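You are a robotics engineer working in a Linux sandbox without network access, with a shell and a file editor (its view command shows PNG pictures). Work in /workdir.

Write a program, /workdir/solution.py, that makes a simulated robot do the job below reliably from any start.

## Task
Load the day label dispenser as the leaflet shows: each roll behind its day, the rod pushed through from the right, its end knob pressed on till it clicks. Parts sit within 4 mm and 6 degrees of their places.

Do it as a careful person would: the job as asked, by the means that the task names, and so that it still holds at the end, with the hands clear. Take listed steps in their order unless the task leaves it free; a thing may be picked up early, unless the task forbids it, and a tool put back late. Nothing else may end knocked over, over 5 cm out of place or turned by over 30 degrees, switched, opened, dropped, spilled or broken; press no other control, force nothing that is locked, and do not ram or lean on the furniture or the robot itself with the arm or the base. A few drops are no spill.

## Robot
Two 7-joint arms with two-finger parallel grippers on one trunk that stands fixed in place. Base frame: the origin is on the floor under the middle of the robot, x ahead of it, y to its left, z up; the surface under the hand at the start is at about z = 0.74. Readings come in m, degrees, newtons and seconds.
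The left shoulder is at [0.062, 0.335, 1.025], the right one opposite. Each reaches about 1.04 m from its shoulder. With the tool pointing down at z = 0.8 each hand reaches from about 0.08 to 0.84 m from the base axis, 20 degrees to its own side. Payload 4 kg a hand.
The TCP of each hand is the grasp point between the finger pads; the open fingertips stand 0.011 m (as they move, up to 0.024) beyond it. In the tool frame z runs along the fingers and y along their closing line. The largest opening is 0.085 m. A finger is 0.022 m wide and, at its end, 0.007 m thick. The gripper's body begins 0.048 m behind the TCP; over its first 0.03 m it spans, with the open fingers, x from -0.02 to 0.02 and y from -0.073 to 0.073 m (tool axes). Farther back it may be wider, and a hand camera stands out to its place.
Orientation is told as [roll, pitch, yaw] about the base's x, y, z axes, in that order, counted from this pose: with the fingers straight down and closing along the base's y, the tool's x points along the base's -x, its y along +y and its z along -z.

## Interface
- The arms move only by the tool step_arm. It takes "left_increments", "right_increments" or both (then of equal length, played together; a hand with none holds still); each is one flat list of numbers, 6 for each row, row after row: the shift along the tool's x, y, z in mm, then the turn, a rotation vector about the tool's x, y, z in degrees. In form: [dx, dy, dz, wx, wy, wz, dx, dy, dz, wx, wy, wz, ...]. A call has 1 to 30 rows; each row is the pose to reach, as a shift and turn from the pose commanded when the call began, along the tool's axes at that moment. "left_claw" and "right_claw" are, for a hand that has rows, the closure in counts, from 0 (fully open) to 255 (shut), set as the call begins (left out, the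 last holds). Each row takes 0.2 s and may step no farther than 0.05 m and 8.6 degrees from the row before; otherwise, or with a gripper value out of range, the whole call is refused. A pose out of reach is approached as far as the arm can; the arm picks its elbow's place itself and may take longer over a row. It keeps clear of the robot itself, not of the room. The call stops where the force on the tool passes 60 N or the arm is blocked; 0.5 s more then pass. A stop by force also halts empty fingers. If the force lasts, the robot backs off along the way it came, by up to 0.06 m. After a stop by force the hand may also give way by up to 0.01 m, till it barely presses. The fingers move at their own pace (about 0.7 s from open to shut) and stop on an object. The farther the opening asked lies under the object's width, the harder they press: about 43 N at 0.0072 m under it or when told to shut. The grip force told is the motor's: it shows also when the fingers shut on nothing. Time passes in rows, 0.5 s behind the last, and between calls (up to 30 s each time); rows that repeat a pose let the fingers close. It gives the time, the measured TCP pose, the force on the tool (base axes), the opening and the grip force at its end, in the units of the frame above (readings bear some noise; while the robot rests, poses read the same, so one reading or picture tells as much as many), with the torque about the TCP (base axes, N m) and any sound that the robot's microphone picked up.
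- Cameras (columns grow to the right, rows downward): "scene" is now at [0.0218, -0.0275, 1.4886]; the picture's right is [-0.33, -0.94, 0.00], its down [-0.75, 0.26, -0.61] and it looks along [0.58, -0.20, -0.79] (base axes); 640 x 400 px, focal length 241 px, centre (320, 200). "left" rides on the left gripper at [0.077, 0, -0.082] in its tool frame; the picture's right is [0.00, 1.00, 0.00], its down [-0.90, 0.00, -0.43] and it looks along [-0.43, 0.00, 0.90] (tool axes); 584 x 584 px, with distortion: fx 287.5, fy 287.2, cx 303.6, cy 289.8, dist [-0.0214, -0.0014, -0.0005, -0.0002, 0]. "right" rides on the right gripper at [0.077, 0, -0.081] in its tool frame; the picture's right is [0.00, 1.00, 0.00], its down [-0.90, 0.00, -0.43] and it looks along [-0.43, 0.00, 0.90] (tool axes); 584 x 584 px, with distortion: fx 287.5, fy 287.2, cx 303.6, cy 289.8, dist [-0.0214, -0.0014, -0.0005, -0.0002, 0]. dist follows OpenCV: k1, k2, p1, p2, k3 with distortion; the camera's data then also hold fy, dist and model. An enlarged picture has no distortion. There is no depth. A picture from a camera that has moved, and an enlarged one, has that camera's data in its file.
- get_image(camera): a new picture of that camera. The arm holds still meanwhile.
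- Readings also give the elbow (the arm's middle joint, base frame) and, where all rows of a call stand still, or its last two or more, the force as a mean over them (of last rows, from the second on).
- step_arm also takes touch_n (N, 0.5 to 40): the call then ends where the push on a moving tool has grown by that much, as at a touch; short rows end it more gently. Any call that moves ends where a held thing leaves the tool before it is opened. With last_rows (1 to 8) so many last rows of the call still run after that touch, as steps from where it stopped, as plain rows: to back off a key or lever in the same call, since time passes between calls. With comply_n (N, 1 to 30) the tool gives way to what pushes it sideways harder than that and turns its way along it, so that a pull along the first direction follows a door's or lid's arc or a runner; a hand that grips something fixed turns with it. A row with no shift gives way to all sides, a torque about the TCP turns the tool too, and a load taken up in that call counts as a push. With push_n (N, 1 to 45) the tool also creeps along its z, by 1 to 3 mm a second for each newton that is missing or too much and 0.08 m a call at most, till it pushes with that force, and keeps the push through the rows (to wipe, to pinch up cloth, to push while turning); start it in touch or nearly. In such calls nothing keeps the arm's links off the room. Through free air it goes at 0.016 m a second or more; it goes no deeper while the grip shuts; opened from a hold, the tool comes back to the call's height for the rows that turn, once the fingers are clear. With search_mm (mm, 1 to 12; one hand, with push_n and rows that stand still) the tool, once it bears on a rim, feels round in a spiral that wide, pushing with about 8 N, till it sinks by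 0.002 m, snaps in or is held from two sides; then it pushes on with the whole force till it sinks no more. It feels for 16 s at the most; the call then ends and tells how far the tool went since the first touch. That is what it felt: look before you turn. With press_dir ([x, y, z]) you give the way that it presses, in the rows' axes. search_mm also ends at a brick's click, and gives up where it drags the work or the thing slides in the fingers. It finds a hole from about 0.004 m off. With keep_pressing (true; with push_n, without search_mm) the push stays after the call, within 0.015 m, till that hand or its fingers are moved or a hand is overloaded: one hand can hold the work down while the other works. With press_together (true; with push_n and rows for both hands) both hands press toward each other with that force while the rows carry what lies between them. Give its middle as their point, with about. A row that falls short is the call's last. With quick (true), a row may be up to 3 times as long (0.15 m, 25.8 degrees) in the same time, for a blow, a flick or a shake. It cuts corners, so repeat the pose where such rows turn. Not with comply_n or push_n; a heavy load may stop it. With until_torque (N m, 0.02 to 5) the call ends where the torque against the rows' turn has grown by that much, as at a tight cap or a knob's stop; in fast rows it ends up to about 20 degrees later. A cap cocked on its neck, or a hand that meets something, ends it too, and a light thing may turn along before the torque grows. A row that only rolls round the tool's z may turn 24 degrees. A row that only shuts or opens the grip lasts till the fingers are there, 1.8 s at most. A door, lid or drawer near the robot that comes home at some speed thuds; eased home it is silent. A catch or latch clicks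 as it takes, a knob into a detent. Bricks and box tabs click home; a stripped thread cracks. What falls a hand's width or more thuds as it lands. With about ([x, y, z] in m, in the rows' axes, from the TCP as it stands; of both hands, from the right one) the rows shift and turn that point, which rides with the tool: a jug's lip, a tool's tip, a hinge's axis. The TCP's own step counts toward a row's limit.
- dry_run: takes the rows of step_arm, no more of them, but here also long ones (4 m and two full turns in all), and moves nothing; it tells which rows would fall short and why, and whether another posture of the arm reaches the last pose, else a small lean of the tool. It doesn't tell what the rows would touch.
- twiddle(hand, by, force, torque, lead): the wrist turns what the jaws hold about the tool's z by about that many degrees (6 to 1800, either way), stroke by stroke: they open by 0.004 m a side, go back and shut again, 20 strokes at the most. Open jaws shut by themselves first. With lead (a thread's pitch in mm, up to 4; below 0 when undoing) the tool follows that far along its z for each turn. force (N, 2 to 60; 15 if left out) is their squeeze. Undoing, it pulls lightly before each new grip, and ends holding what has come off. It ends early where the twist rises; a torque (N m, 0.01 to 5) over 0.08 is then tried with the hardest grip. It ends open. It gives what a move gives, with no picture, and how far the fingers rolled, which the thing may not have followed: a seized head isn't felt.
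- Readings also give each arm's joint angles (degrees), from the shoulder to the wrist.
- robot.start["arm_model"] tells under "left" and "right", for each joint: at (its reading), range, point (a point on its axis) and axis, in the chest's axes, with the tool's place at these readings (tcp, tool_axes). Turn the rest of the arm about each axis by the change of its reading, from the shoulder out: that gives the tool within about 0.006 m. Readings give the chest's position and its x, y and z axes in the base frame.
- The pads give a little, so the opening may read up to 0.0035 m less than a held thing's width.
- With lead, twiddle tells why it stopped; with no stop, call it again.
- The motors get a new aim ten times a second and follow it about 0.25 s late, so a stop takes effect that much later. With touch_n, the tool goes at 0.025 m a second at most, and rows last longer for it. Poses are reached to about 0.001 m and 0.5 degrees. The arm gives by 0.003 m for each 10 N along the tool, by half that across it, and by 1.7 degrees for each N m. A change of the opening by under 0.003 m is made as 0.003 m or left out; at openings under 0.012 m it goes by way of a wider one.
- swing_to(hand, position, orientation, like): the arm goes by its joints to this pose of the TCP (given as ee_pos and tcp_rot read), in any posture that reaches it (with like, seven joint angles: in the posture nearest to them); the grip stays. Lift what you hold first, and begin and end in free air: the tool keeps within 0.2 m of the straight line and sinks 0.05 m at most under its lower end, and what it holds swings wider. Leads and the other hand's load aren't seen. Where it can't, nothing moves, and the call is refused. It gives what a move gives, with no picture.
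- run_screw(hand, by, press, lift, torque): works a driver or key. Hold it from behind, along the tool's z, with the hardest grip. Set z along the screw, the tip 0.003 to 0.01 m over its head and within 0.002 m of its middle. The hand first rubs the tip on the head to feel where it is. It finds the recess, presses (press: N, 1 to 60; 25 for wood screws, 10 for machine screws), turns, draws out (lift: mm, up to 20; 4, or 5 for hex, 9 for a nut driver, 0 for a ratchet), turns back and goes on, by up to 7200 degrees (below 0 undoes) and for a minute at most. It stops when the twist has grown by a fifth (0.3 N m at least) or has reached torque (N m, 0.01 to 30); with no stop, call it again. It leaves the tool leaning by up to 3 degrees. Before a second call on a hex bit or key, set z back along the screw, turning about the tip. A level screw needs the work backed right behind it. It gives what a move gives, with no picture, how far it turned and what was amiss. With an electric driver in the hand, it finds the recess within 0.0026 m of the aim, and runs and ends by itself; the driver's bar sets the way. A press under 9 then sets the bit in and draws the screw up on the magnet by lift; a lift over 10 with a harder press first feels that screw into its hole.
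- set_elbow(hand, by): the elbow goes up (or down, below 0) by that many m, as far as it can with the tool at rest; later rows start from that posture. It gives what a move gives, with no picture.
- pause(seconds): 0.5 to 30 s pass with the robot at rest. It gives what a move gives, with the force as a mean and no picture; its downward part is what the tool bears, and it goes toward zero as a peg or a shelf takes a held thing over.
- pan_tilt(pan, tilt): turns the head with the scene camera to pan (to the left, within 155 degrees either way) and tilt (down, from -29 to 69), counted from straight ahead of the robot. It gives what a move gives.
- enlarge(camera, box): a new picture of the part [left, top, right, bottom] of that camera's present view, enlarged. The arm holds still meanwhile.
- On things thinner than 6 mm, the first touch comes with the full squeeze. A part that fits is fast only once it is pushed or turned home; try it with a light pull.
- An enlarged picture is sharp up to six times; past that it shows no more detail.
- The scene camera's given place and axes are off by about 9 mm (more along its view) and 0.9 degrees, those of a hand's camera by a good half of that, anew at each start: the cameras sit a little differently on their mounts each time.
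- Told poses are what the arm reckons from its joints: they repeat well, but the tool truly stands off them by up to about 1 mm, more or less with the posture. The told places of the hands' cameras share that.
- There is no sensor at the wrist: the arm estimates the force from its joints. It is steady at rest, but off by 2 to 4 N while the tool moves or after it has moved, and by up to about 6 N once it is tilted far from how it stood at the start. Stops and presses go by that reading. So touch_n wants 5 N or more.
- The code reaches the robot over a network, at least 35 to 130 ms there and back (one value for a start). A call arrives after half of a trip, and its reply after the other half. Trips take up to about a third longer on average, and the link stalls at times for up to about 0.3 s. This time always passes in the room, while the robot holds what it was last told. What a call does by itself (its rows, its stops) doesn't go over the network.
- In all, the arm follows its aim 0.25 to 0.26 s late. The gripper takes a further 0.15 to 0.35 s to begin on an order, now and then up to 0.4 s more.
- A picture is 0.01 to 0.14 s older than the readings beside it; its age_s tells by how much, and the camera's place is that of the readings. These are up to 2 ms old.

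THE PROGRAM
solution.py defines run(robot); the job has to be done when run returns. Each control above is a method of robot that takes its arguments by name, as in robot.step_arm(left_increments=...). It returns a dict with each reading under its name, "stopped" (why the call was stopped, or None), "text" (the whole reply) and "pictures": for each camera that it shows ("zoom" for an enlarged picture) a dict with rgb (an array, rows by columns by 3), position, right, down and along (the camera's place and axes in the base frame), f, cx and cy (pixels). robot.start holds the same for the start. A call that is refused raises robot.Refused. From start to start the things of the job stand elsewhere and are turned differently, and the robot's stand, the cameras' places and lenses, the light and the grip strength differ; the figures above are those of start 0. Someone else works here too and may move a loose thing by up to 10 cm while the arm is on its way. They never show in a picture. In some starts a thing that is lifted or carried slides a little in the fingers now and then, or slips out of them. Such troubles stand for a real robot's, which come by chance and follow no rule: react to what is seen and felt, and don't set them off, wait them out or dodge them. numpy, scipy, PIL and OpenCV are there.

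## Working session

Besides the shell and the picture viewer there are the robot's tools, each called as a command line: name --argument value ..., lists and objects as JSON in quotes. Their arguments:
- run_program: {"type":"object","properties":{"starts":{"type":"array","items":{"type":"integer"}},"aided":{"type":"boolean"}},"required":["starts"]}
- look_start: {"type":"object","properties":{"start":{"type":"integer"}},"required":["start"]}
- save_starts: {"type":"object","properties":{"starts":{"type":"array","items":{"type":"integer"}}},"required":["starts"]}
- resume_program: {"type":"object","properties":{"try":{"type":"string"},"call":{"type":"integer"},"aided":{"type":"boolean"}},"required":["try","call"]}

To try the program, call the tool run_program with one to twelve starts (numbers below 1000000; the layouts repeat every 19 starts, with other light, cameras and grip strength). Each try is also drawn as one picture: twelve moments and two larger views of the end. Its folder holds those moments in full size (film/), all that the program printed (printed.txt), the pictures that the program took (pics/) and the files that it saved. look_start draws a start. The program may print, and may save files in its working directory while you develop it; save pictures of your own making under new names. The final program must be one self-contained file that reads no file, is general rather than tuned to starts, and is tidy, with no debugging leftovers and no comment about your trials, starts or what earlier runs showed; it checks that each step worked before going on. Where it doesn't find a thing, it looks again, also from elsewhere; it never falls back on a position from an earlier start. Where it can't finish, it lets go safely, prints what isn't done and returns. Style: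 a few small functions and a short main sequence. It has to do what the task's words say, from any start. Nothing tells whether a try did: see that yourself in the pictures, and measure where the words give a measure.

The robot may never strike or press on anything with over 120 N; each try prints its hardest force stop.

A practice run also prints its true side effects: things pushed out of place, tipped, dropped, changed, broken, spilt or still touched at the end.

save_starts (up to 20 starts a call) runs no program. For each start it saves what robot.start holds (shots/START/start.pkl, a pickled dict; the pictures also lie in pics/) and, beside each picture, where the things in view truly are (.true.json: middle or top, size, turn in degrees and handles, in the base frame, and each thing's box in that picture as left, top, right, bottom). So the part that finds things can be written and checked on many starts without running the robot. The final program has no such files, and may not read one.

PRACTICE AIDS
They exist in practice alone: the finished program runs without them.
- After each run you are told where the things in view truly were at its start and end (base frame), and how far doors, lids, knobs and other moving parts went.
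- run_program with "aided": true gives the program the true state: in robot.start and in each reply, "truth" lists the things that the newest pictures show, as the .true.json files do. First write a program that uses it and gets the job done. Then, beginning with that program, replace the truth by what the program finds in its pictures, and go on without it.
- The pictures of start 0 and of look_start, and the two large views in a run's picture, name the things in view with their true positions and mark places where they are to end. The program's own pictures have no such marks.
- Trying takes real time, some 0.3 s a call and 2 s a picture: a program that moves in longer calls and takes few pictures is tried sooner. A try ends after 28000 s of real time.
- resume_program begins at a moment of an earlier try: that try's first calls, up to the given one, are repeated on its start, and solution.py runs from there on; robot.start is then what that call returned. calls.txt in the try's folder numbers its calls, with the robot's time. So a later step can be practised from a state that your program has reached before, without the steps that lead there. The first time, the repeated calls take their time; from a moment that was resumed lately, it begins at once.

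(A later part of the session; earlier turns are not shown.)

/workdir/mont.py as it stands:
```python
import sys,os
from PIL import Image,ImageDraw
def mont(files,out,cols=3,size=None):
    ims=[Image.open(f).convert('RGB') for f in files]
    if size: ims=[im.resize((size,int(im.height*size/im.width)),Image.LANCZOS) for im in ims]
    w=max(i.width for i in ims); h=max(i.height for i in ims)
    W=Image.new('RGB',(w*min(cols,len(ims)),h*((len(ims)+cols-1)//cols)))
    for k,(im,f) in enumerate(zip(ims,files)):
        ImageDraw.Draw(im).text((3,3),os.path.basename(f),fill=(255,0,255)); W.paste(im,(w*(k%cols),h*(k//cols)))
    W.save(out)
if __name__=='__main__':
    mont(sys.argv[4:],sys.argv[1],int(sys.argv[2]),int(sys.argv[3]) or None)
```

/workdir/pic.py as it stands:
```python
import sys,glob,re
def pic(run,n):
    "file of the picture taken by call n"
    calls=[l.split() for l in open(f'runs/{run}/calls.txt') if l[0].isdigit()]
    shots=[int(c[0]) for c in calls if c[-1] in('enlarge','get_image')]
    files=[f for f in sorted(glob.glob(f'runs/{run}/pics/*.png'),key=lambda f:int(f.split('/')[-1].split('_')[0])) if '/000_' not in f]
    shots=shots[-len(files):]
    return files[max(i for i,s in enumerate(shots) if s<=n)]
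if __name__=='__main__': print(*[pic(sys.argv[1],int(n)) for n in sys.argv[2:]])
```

run_program --starts '[5016,5017,5018,5019,5020,5021,5022,5023,5024,5025]' --aided false

```text
start 5016: the program ran to its end; ended at 818 s after 454 calls; force stops 0; side effects: none; picture: runs/077_start5016/film.png
truly, at the start (base frame, m): label dispenser middle [0.562, -0.042, 0.768], turned -94.0 degrees; roll divider middle [0.457, -0.3, 0.786], turned -86.0 degrees; roll divider middle [0.46, -0.342, 0.786], turned -86.0 degrees; roll divider middle [0.463, -0.384, 0.786], turned -86.0 degrees; roll divider middle [0.466, -0.426, 0.786], turned -86.0 degrees; roll divider middle [0.469, -0.468, 0.786], turned -86.0 degrees; roll divider middle [0.472, -0.51, 0.786], turned -86.0 degrees; monday label roll middle [0.412, 0.025, 0.773], turned -88.0 degrees; tuesday label roll middle [0.393, -0.142, 0.773], turned -88.0 degrees; wednesday label roll middle [0.432, 0.192, 0.773], turned -88.0 degrees; thursday label roll middle [0.399, -0.086, 0.773], turned -88.0 degrees; friday label roll middle [0.425, 0.136, 0.773], turned -88.0 degrees; saturday label roll middle [0.406, -0.031, 0.773], turned -88.0 degrees; sunday label roll middle [0.419, 0.081, 0.773], turned -88.0 degrees; dispenser rod middle [0.719, -0.186, 0.767], turned -172.0 degrees; end knob middle [0.676, 0.178, 0.76], turned -26.0 degrees
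truly, at the end (base frame, m): label dispenser middle [0.562, -0.041, 0.768], turned -94.0 degrees; roll divider middle [0.578, 0.035, 0.788], turned -94.0 degrees; roll divider middle [0.575, 0.005, 0.788], turned -94.0 degrees; roll divider middle [0.573, -0.026, 0.788], turned -94.0 degrees; roll divider middle [0.565, -0.119, 0.788], turned -94.0 degrees; roll divider middle [0.57, -0.058, 0.788], turned -94.0 degrees; roll divider middle [0.568, -0.088, 0.788], turned -94.0 degrees; monday label roll middle [0.578, 0.05, 0.776], turned -3.0 degrees; tuesday label roll middle [0.577, 0.021, 0.776], turned -4.0 degrees; wednesday label roll middle [0.574, -0.011, 0.776], turned -4.0 degrees; thursday label roll middle [0.572, -0.041, 0.776], turned -4.0 degrees; friday label roll middle [0.57, -0.073, 0.776], turned -3.0 degrees; saturday label roll middle [0.566, -0.103, 0.776], turned -3.0 degrees; sunday label roll middle [0.565, -0.135, 0.776], turned -4.0 degrees; dispenser rod middle [0.571, -0.048, 0.777], turned 176.0 degrees; end knob middle [0.581, 0.086, 0.777], turned -4.0 degrees

start 5017: the program ran to its end; ended at 667 s after 426 calls; force stops 0; side effects: none; picture: runs/077_start5017/film.png
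truly, at the start (base frame, m): label dispenser middle [0.65, 0.094, 0.768], turned -101.0 degrees; roll divider middle [0.6, -0.152, 0.786], turned -98.0 degrees; roll divider middle [0.594, -0.194, 0.786], turned -98.0 degrees; roll divider middle [0.588, -0.235, 0.786], turned -98.0 degrees; roll divider middle [0.582, -0.277, 0.786], turned -98.0 degrees; roll divider middle [0.577, -0.318, 0.786], turned -98.0 degrees; roll divider middle [0.571, -0.36, 0.786], turned -98.0 degrees; monday label roll middle [0.513, 0.107, 0.773], turned -88.0 degrees; tuesday label roll middle [0.511, -0.061, 0.773], turned -88.0 degrees; wednesday label roll middle [0.515, 0.275, 0.773], turned -89.0 degrees; thursday label roll middle [0.512, -0.005, 0.773], turned -89.0 degrees; friday label roll middle [0.515, 0.219, 0.773], turned -88.0 degrees; saturday label roll middle [0.513, 0.051, 0.773], turned -88.0 degrees; sunday label roll middle [0.514, 0.163, 0.773], turned -89.0 degrees; dispenser rod middle [0.724, -0.182, 0.767], turned -157.0 degrees; end knob middle [0.728, 0.311, 0.76], turned -26.0 degrees
truly, at the end (base frame, m): label dispenser middle [0.65, 0.101, 0.768], turned -101.0 degrees; roll divider middle [0.674, 0.176, 0.788], turned -100.0 degrees; roll divider middle [0.668, 0.145, 0.788], turned -100.0 degrees; roll divider middle [0.662, 0.115, 0.788], turned -101.0 degrees; roll divider middle [0.657, 0.084, 0.788], turned -100.0 degrees; roll divider middle [0.651, 0.054, 0.788], turned -101.0 degrees; roll divider middle [0.645, 0.024, 0.788], turned -101.0 degrees; monday label roll middle [0.676, 0.191, 0.776], turned -10.0 degrees; tuesday label roll middle [0.669, 0.161, 0.776], turned -10.0 degrees; wednesday label roll middle [0.665,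 0.129, 0.776], turned 170.0 degrees; thursday label roll middle [0.661, 0.098, 0.776], turned 169.0 degrees; friday label roll middle [0.654, 0.069, 0.776], turned -11.0 degrees; saturday label roll middle [0.649, 0.038, 0.776], turned 170.0 degrees; sunday label roll middle [0.643, 0.007, 0.776], turned 169.0 degrees; dispenser rod middle [0.658, 0.093, 0.777], turned -11.0 degrees; end knob middle [0.683, 0.225, 0.777], turned -10.0 degrees

start 5018: the program ran to its end; ended at 666 s after 406 calls; force stops 0; side effects: none; picture: runs/077_start5018/film.png
truly, at the start (base frame, m): label dispenser middle [0.608, 0.096, 0.768], turned -94.0 degrees; roll divider middle [0.533, -0.094, 0.786], turned -97.0 degrees; roll divider middle [0.528, -0.136, 0.786], turned -97.0 degrees; roll divider middle [0.523, -0.178, 0.786], turned -97.0 degrees; roll divider middle [0.517, -0.219, 0.786], turned -97.0 degrees; roll divider middle [0.512, -0.261, 0.786], turned -97.0 degrees; roll divider middle [0.506, -0.303, 0.786], turned -97.0 degrees; monday label roll middle [0.463, 0.159, 0.773], turned -87.0 degrees; tuesday label roll middle [0.459, -0.009, 0.773], turned -89.0 degrees; wednesday label roll middle [0.468, 0.327, 0.773], turned -89.0 degrees; thursday label roll middle [0.46, 0.047, 0.773], turned -89.0 degrees; friday label roll middle [0.467, 0.271, 0.773], turned -87.0 degrees; saturday label roll middle [0.462, 0.103, 0.773], turned -87.0 degrees; sunday label roll middle [0.465, 0.215, 0.773], turned -89.0 degrees; dispenser rod middle [0.729, -0.228, 0.767], turned 178.0 degrees; end knob middle [0.754, 0.253, 0.76], turned -6.0 degrees
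truly, at the end (base frame, m): label dispenser middle [0.609, 0.102, 0.768], turned -93.0 degrees; roll divider middle [0.622, 0.179, 0.788], turned -93.0 degrees; roll divider middle [0.62, 0.148, 0.788], turned -93.0 degrees; roll divider middle [0.619, 0.117, 0.788], turned -93.0 degrees; roll divider middle [0.617, 0.087, 0.788], turned -93.0 degrees; roll divider middle [0.615, 0.056, 0.788], turned -93.0 degrees; roll divider middle [0.614, 0.024, 0.788], turned -93.0 degrees; monday label roll middle [0.622, 0.194, 0.776], turned -3.0 degrees; tuesday label roll middle [0.622, 0.163, 0.776], turned -3.0 degrees; wednesday label roll middle [0.619, 0.132, 0.776], turned -3.0 degrees; thursday label roll middle [0.62, 0.102, 0.776], turned 176.0 degrees; friday label roll middle [0.616, 0.07, 0.776], turned 177.0 degrees; saturday label roll middle [0.616, 0.04, 0.776], turned 176.0 degrees; sunday label roll middle [0.613, 0.008, 0.776], turned -3.0 degrees; dispenser rod middle [0.618, 0.096, 0.777], turned 177.0 degrees; end knob middle [0.625, 0.229, 0.777], turned -3.0 degrees

start 5019: the program ran to its end; ended at 673 s after 416 calls; force stops 0; side effects: none; picture: runs/077_start5019/film.png
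truly, at the start (base frame, m): label dispenser middle [0.61, 0.026, 0.768], turned -92.0 degrees; roll divider middle [0.515, -0.191, 0.786], turned -96.0 degrees; roll divider middle [0.511, -0.232, 0.786], turned -96.0 degrees; roll divider middle [0.506, -0.274, 0.786], turned -96.0 degrees; roll divider middle [0.502, -0.316, 0.786], turned -96.0 degrees; roll divider middle [0.498, -0.358, 0.786], turned -96.0 degrees; roll divider middle [0.494, -0.4, 0.786], turned -96.0 degrees; monday label roll middle [0.419, 0.07, 0.773], turned -86.0 degrees; tuesday label roll middle [0.444, -0.096, 0.773], turned -86.0 degrees; wednesday label roll middle [0.394, 0.236, 0.773], turned -86.0 degrees; thursday label roll middle [0.436, -0.041, 0.773], turned -86.0 degrees; friday label roll middle [0.402, 0.181, 0.773], turned -86.0 degrees; saturday label roll middle [0.427, 0.014, 0.773], turned -86.0 degrees; sunday label roll middle [0.411, 0.125, 0.773], turned -86.0 degrees; dispenser rod middle [0.638, -0.277, 0.767], turned -171.0 degrees; end knob middle [0.537, 0.19, 0.76], turned -10.0 degrees
truly, at the end (base frame, m): label dispenser middle [0.612, 0.028, 0.768], turned -99.0 degrees; roll divider middle [0.633, 0.103, 0.788], turned -99.0 degrees; roll divider middle [0.628, 0.073, 0.788], turned -99.0 degrees; roll divider middle [0.623, 0.042, 0.788], turned -99.0 degrees; roll divider middle [0.618, 0.011, 0.788], turned -99.0 degrees; roll divider middle [0.615, -0.02, 0.788], turned -99.0 degrees; roll divider middle [0.61, -0.05, 0.788], turned -99.0 degrees; monday label roll middle [0.636, 0.118, 0.776], turned 171.0 degrees; tuesday label roll middle [0.631, 0.087, 0.776], turned 170.0 degrees; wednesday label roll middle [0.626, 0.057, 0.776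], turned 172.0 degrees; thursday label roll middle [0.622, 0.027, 0.776], turned 171.0 degrees; friday label roll middle [0.616, -0.005, 0.776], turned 170.0 degrees; saturday label roll middle [0.612, -0.036, 0.776], turned 171.0 degrees; sunday label roll middle [0.607, -0.067, 0.776], turned 171.0 degrees; dispenser rod middle [0.62, 0.02, 0.777], turned 171.0 degrees; end knob middle [0.641, 0.153, 0.777], turned -9.0 degrees

start 5020: the program ran to its end; ended at 722 s after 413 calls; force stops 0; side effects: none; picture: runs/077_start5020/film.png
truly, at the start (base frame, m): label dispenser middle [0.649, -0.075, 0.768], turned -95.0 degrees; roll divider middle [0.602, -0.265, 0.786], turned -71.0 degrees; roll divider middle [0.616, -0.305, 0.786], turned -71.0 degrees; roll divider middle [0.63, -0.344, 0.786], turned -71.0 degrees; roll divider middle [0.643, -0.384, 0.786], turned -71.0 degrees; roll divider middle [0.657, -0.424, 0.786], turned -71.0 degrees; roll divider middle [0.671, -0.463, 0.786], turned -71.0 degrees; monday label roll middle [0.49, 0.023, 0.773], turned -88.0 degrees; tuesday label roll middle [0.491, -0.145, 0.773], turned -88.0 degrees; wednesday label roll middle [0.489, 0.191, 0.773], turned -89.0 degrees; thursday label roll middle [0.49, -0.089, 0.773], turned -89.0 degrees; friday label roll middle [0.489, 0.135, 0.773], turned -88.0 degrees; saturday label roll middle [0.49, -0.033, 0.773], turned -88.0 degrees; sunday label roll middle [0.49, 0.079, 0.773], turned -89.0 degrees; dispenser rod middle [0.784, -0.349, 0.767], turned -170.0 degrees; end knob middle [0.617, 0.224, 0.76], turned -27.0 degrees
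truly, at the end (base frame, m): label dispenser middle [0.648, -0.071, 0.768], turned -95.0 degrees; roll divider middle [0.653, -0.148, 0.788], turned -95.0 degrees; roll divider middle [0.664, 0.006, 0.788], turned -95.0 degrees; roll divider middle [0.662, -0.025, 0.788], turned -95.0 degrees; roll divider middle [0.657, -0.087, 0.788], turned -95.0 degrees; roll divider middle [0.654, -0.118, 0.788], turned -94.0 degrees; monday label roll middle [0.665, 0.022, 0.776], turned -4.0 degrees; tuesday label roll middle [0.664, -0.009, 0.776], turned 176.0 degrees; wednesday label roll middle [0.662, -0.041, 0.776], turned 175.0 degrees; thursday label roll middle [0.659, -0.071, 0.776], turned 175.0 degrees; friday label roll middle [0.656, -0.102, 0.776], turned 175.0 degrees; saturday label roll middle [0.653, -0.133, 0.776], turned 175.0 degrees; sunday label roll middle [0.653, -0.164, 0.776], turned 176.0 degrees; dispenser rod middle [0.657, -0.077, 0.777], turned -5.0 degrees; end knob middle [0.668, 0.056, 0.777], turned -4.0 degrees; divider stand middle [0.636, -0.364, 0.751], turned -71.0 degrees

start 5021: the program ran to its end; ended at 652 s after 417 calls; force stops 0; side effects: none; picture: runs/077_start5021/film.png
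truly, at the start (base frame, m): label dispenser middle [0.589, 0.196, 0.768], turned -87.0 degrees; roll divider middle [0.511, -0.097, 0.786], turned -99.0 degrees; roll divider middle [0.504, -0.138, 0.786], turned -99.0 degrees; roll divider middle [0.497, -0.18, 0.786], turned -99.0 degrees; roll divider middle [0.491, -0.221, 0.786], turned -99.0 degrees; roll divider middle [0.484, -0.263, 0.786], turned -99.0 degrees; roll divider middle [0.478, -0.304, 0.786], turned -99.0 degrees; monday label roll middle [0.417, 0.234, 0.773], turned 0.0 degrees; tuesday label roll middle [0.436, 0.067, 0.773], turned 0.0 degrees; wednesday label roll middle [0.397, 0.401, 0.773], turned 0.0 degrees; thursday label roll middle [0.43, 0.123, 0.773], turned 0.0 degrees; friday label roll middle [0.404, 0.345, 0.773], turned 0.0 degrees; saturday label roll middle [0.423, 0.178, 0.773], turned 0.0 degrees; sunday label roll middle [0.41, 0.289, 0.773], turned 0.0 degrees; dispenser rod middle [0.637, -0.154, 0.767], turned 162.0 degrees; end knob middle [0.563, 0.364, 0.76], turned -35.0 degrees
truly, at the end (base frame, m): label dispenser middle [0.587, 0.204, 0.768], turned -93.0 degrees; roll divider middle [0.602, 0.281, 0.788], turned -93.0 degrees; roll divider middle [0.599, 0.25, 0.788], turned -93.0 degrees; roll divider middle [0.598, 0.219, 0.788], turned -93.0 degrees; roll divider middle [0.596, 0.188, 0.788], turned -93.0 degrees; roll divider middle [0.593, 0.157, 0.788], turned -94.0 degrees; roll divider middle [0.591, 0.127, 0.788], turned -94.0 degrees; monday label roll middle [0.601, 0.296, 0.776], turned -2.0 degrees; tuesday label roll middle [0.598, 0.264, 0.776], turned -3.0 degrees; wednesday label roll middle [0.599, 0.234, 0.776], turned -4.0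 degrees; thursday label roll middle [0.598, 0.204, 0.776], turned 176.0 degrees; friday label roll middle [0.596, 0.172, 0.776], turned 177.0 degrees; saturday label roll middle [0.594, 0.142, 0.776], turned 178.0 degrees; sunday label roll middle [0.593, 0.111, 0.776], turned 177.0 degrees; dispenser rod middle [0.596, 0.197, 0.777], turned 176.0 degrees; end knob middle [0.605, 0.331, 0.777], turned -3.0 degrees

start 5022: the program ran to its end; ended at 669 s after 401 calls; force stops 0; side effects: none; picture: runs/077_start5022/film.png
truly, at the start (base frame, m): label dispenser middle [0.544, 0.114, 0.768], turned -98.0 degrees; roll divider middle [0.421, -0.147, 0.786], turned -62.0 degrees; roll divider middle [0.441, -0.184, 0.786], turned -62.0 degrees; roll divider middle [0.461, -0.221, 0.786], turned -62.0 degrees; roll divider middle [0.481, -0.258, 0.786], turned -62.0 degrees; roll divider middle [0.501, -0.295, 0.786], turned -62.0 degrees; roll divider middle [0.52, -0.332, 0.786], turned -62.0 degrees; monday label roll middle [0.405, 0.253, 0.773], turned 0.0 degrees; tuesday label roll middle [0.389, 0.086, 0.773], turned 0.0 degrees; wednesday label roll middle [0.42, 0.42, 0.773], turned 0.0 degrees; thursday label roll middle [0.394, 0.142, 0.773], turned 0.0 degrees; friday label roll middle [0.415, 0.365, 0.773], turned 0.0 degrees; saturday label roll middle [0.4, 0.197, 0.773], turned 0.0 degrees; sunday label roll middle [0.41, 0.309, 0.773], turned 0.0 degrees; dispenser rod middle [0.694, -0.117, 0.767], turned -171.0 degrees; end knob middle [0.564, 0.305, 0.76], turned 3.0 degrees
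truly, at the end (base frame, m): label dispenser middle [0.544, 0.115, 0.768], turned -97.0 degrees; roll divider middle [0.563, 0.19, 0.788], turned -97.0 degrees; roll divider middle [0.559, 0.16, 0.788], turned -97.0 degrees; roll divider middle [0.555, 0.129, 0.788], turned -97.0 degrees; roll divider middle [0.551, 0.098, 0.788], turned -97.0 degrees; roll divider middle [0.547, 0.068, 0.788], turned -98.0 degrees; roll divider middle [0.544, 0.037, 0.788], turned -97.0 degrees; monday label roll middle [0.566, 0.207, 0.776], turned 173.0 degrees; tuesday label roll middle [0.562, 0.174, 0.776], turned -9.0 degrees; wednesday label roll middle [0.558, 0.144, 0.776], turned 172.0 degrees; thursday label roll middle [0.554, 0.113, 0.776], turned 173.0 degrees; friday label roll middle [0.549, 0.082, 0.776], turned 172.0 degrees; saturday label roll middle [0.547, 0.052, 0.776], turned 172.0 degrees; sunday label roll middle [0.541, 0.02, 0.776], turned 172.0 degrees; dispenser rod middle [0.552, 0.107, 0.777], turned 173.0 degrees; end knob middle [0.57, 0.24, 0.777], turned -7.0 degrees

start 5023: the program ran to its end; ended at 641 s after 413 calls; force stops 0; side effects: none; picture: runs/077_start5023/film.png
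truly, at the start (base frame, m): label dispenser middle [0.615, 0.196, 0.768], turned -111.0 degrees; roll divider middle [0.577, -0.075, 0.786], turned -79.0 degrees; roll divider middle [0.585, -0.116, 0.786], turned -79.0 degrees; roll divider middle [0.593, -0.157, 0.786], turned -79.0 degrees; roll divider middle [0.601, -0.198, 0.786], turned -79.0 degrees; roll divider middle [0.61, -0.239, 0.786], turned -79.0 degrees; roll divider middle [0.618, -0.281, 0.786], turned -79.0 degrees; monday label roll middle [0.446, 0.292, 0.773], turned -88.0 degrees; tuesday label roll middle [0.444, 0.124, 0.773], turned -88.0 degrees; wednesday label roll middle [0.448, 0.46, 0.773], turned -89.0 degrees; thursday label roll middle [0.444, 0.18, 0.773], turned -89.0 degrees; friday label roll middle [0.447, 0.404, 0.773], turned -88.0 degrees; saturday label roll middle [0.445, 0.236, 0.773], turned -88.0 degrees; sunday label roll middle [0.446, 0.348, 0.773], turned -89.0 degrees; dispenser rod middle [0.769, -0.062, 0.767], turned 176.0 degrees; end knob middle [0.638, 0.447, 0.76], turned -36.0 degrees
truly, at the end (base frame, m): label dispenser middle [0.616, 0.202, 0.768], turned -110.0 degrees; roll divider middle [0.652, 0.271, 0.788], turned -110.0 degrees; roll divider middle [0.641, 0.242, 0.788], turned -110.0 degrees; roll divider middle [0.63, 0.213, 0.788], turned -110.0 degrees; roll divider middle [0.619, 0.184, 0.788], turned -110.0 degrees; roll divider middle [0.608, 0.155, 0.788], turned -110.0 degrees; roll divider middle [0.597, 0.126, 0.788], turned -110.0 degrees; monday label roll middle [0.655, 0.286, 0.776], turned -20.0 degrees; tuesday label roll middle [0.644, 0.258, 0.776], turned -20.0 degrees; wednesday label roll middle [0.633, 0.228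, 0.776], turned -20.0 degrees; thursday label roll middle [0.625, 0.198, 0.776], turned 160.0 degrees; friday label roll middle [0.615, 0.169, 0.776], turned 160.0 degrees; saturday label roll middle [0.604, 0.141, 0.776], turned 160.0 degrees; sunday label roll middle [0.593, 0.111, 0.776], turned -19.0 degrees; dispenser rod middle [0.622, 0.192, 0.777], turned 160.0 degrees; end knob middle [0.669, 0.318, 0.777], turned -20.0 degrees

start 5024: the program ran to its end; ended at 724 s after 429 calls; force stops 0; side effects: none; picture: runs/077_start5024/film.png
truly, at the start (base frame, m): label dispenser middle [0.714, -0.016, 0.768], turned -82.0 degrees; roll divider middle [0.544, -0.28, 0.786], turned -60.0 degrees; roll divider middle [0.565, -0.316, 0.786], turned -60.0 degrees; roll divider middle [0.586, -0.353, 0.786], turned -60.0 degrees; roll divider middle [0.608, -0.389, 0.786], turned -60.0 degrees; roll divider middle [0.629, -0.425, 0.786], turned -60.0 degrees; roll divider middle [0.65, -0.461, 0.786], turned -60.0 degrees; monday label roll middle [0.534, 0.096, 0.773], turned -86.0 degrees; tuesday label roll middle [0.523, -0.072, 0.773], turned -86.0 degrees; wednesday label roll middle [0.544, 0.263, 0.773], turned -88.0 degrees; thursday label roll middle [0.526, -0.016, 0.773], turned -88.0 degrees; friday label roll middle [0.541, 0.208, 0.773], turned -86.0 degrees; saturday label roll middle [0.53, 0.04, 0.773], turned -86.0 degrees; sunday label roll middle [0.537, 0.152, 0.773], turned -90.0 degrees; dispenser rod middle [0.751, -0.361, 0.767], turned 173.0 degrees; end knob middle [0.799, 0.205, 0.76], turned 17.0 degrees
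truly, at the end (base frame, m): label dispenser middle [0.712, -0.01, 0.768], turned -92.0 degrees; roll divider middle [0.718, -0.087, 0.788], turned -92.0 degrees; roll divider middle [0.723, 0.067, 0.788], turned -92.0 degrees; roll divider middle [0.723, 0.036, 0.788], turned -92.0 degrees; roll divider middle [0.722, 0.006, 0.788], turned -92.0 degrees; roll divider middle [0.72, -0.057, 0.788], turned -92.0 degrees; monday label roll middle [0.724, 0.082, 0.776], turned -2.0 degrees; tuesday label roll middle [0.726, 0.052, 0.776], turned -2.0 degrees; wednesday label roll middle [0.725, 0.021, 0.776], turned -2.0 degrees; thursday label roll middle [0.724, -0.011, 0.776], turned -2.0 degrees; friday label roll middle [0.72, -0.042, 0.776], turned 178.0 degrees; saturday label roll middle [0.721, -0.072, 0.776], turned 178.0 degrees; sunday label roll middle [0.719, -0.103, 0.776], turned 179.0 degrees; dispenser rod middle [0.721, -0.016, 0.777], turned 178.0 degrees; end knob middle [0.725, 0.118, 0.777], turned -2.0 degrees; divider stand middle [0.595, -0.368, 0.751], turned -60.0 degrees

start 5025: the program ran to its end; ended at 666 s after 413 calls; force stops 0; side effects: none; picture: runs/077_start5025/film.png
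truly, at the start (base frame, m): label dispenser middle [0.536, 0.176, 0.768], turned -95.0 degrees; roll divider middle [0.525, 0.001, 0.786], turned -100.0 degrees; roll divider middle [0.518, -0.041, 0.786], turned -100.0 degrees; roll divider middle [0.511, -0.082, 0.786], turned -100.0 degrees; roll divider middle [0.504, -0.124, 0.786], turned -100.0 degrees; roll divider middle [0.496, -0.165, 0.786], turned -100.0 degrees; roll divider middle [0.489, -0.206, 0.786], turned -100.0 degrees; monday label roll middle [0.403, 0.267, 0.773], turned 0.0 degrees; tuesday label roll middle [0.399, 0.099, 0.773], turned 0.0 degrees; wednesday label roll middle [0.408, 0.435, 0.773], turned 0.0 degrees; thursday label roll middle [0.4, 0.155, 0.773], turned 0.0 degrees; friday label roll middle [0.406, 0.379, 0.773], turned 0.0 degrees; saturday label roll middle [0.402, 0.211, 0.773], turned 0.0 degrees; sunday label roll middle [0.405, 0.323, 0.773], turned 0.0 degrees; dispenser rod middle [0.669, -0.048, 0.767], turned 174.0 degrees; end knob middle [0.589, 0.398, 0.76], turned -2.0 degrees
truly, at the end (base frame, m): label dispenser middle [0.536, 0.178, 0.768], turned -95.0 degrees; roll divider middle [0.551, 0.254, 0.788], turned -94.0 degrees; roll divider middle [0.549, 0.223, 0.788], turned -95.0 degrees; roll divider middle [0.547, 0.192, 0.788], turned -95.0 degrees; roll divider middle [0.544, 0.161, 0.788], turned -95.0 degrees; roll divider middle [0.541, 0.131, 0.788], turned -95.0 degrees; roll divider middle [0.539, 0.099, 0.788], turned -95.0 degrees; monday label roll middle [0.553, 0.27, 0.776], turned -6.0 degrees; tuesday label roll middle [0.551, 0.239, 0.776], turned 175.0 degrees; wednesday label roll middle [0.549, 0.207, 0.776], turned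 175.0 degrees; thursday label roll middle [0.548, 0.176, 0.776], turned 175.0 degrees; friday label roll middle [0.543, 0.145, 0.776], turned 175.0 degrees; saturday label roll middle [0.541, 0.114, 0.776], turned 175.0 degrees; sunday label roll middle [0.538, 0.084, 0.776], turned 175.0 degrees; dispenser rod middle [0.545, 0.171, 0.777], turned 175.0 degrees; end knob middle [0.556, 0.304, 0.777], turned -5.0 degrees
```

```bash
cd /workdir; for r in runs/077_*; do echo $r $(awk '$NF=="get_image"{n++; if(n>6) printf "%s ", $1}' $r/calls.txt) "| printed:" $(cat $r/printed.txt | wc -c); done; python mont.py /tmp/a.png 2 560 $(ls runs/077_start5020/pics/*.png | sort -V | tail -2 | head -1) $(ls runs/077_start5024/pics/*.png | sort -V | tail -2 | head -1)
```

```text
runs/077_start5016 166 | printed: 0
runs/077_start5017 67 166 | printed: 0
runs/077_start5018 | printed: 0
runs/077_start5019 | printed: 0
runs/077_start5020 | printed: 0
runs/077_start5021 | printed: 0
runs/077_start5022 | printed: 0
runs/077_start5023 | printed: 0
runs/077_start5024 | printed: 0
runs/077_start5025 | printed: 0
```

View /tmp/a.png

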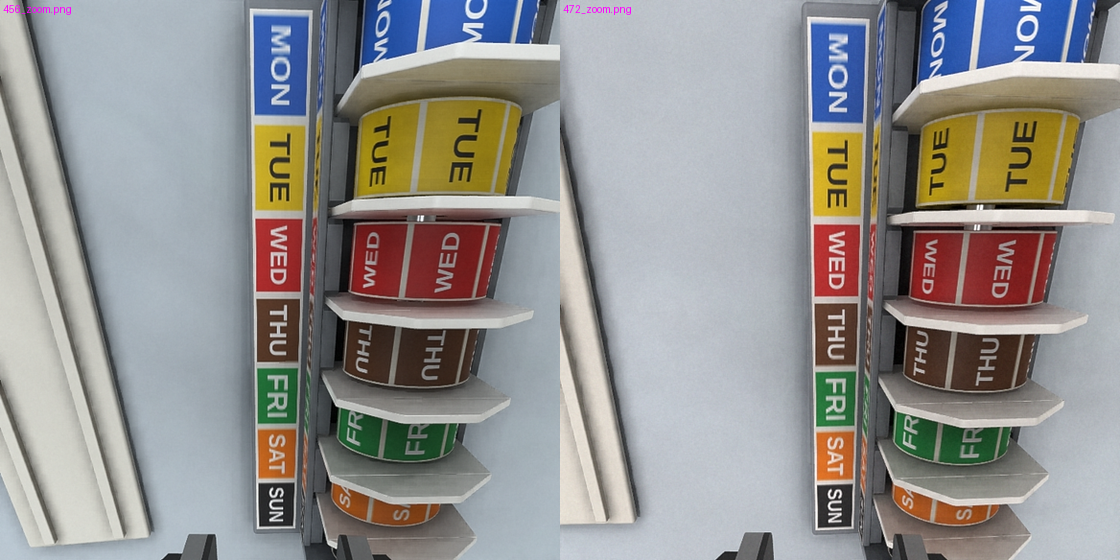

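```bash
cd /workdir; sed -n 150,185p runs/077_start5016/calls.txt | tr '\n' ';'; echo; sed -n 56,75p runs/077_start5017/calls.txt | tr '\n' ';'; echo; sed -n 155,180p runs/077_start5017/calls.txt | tr '\n' ';'; python mont.py /tmp/a.png 4 340 $(python pic.py 077_start5016 157 161 165 166 177 180) $(python pic.py 077_start5017 64 67 69 162 166 172)
```

```text
150 240.2 s step_arm;151 240.3 s enlarge;152 244.2 s step_arm;153 244.2 s enlarge;154 245.6 s step_arm;155 247.8 s step_arm;156 249.0 s step_arm;157 250.2 s step_arm;158 253.7 s step_arm;159 255.1 s step_arm;160 255.2 s enlarge;161 258.6 s step_arm;162 262.4 s step_arm;163 262.6 s enlarge;164 266.6 s step_arm;165 270.0 s step_arm;166 270.1 s get_image;167 271.1 s enlarge;168 274.6 s enlarge;169 277.9 s step_arm;170 278.0 s enlarge;171 279.6 s step_arm;172 279.7 s enlarge;173 289.3 s step_arm;174 290.1 s step_arm;175 292.1 s step_arm;176 293.9 s step_arm;177 295.1 s step_arm;178 296.1 s step_arm;179 296.2 s enlarge;180 300.1 s step_arm;181 303.7 s step_arm;182 304.5 s step_arm;183 306.5 s step_arm;184 307.9 s step_arm;185 309.1 s step_arm;
56 107.6 s enlarge;57 109.4 s enlarge;58 110.9 s enlarge;59 113.0 s enlarge;60 114.7 s enlarge;61 116.6 s enlarge;62 118.1 s enlarge;63 120.8 s step_arm;64 120.8 s get_image;65 121.1 s enlarge;66 124.4 s step_arm;67 124.5 s get_image;68 124.8 s enlarge;69 130.2 s step_arm;70 130.2 s enlarge;71 133.1 s step_arm;72 133.1 s enlarge;73 134.7 s step_arm;74 136.7 s step_arm;75 137.8 s step_arm;
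155 240.6 s step_arm;156 241.9 s step_arm;157 243.1 s step_arm;158 244.3 s step_arm;159 247.0 s step_arm;160 247.0 s enlarge;161 251.2 s step_arm;162 254.8 s step_arm;163 254.9 s enlarge;164 258.5 s step_arm;165 261.1 s step_arm;166 261.1 s get_image;167 262.0 s enlarge;168 268.4 s step_arm;169 268.4 s enlarge;170 272.1 s step_arm;171 272.1 s enlarge;172 273.5 s step_arm;173 275.5 s step_arm;174 276.8 s step_arm;175 278.0 s step_arm;176 281.6 s step_arm;177 281.6 s enlarge;178 281.9 s enlarge;179 282.7 s step_arm;180 284.2 s step_arm;
```

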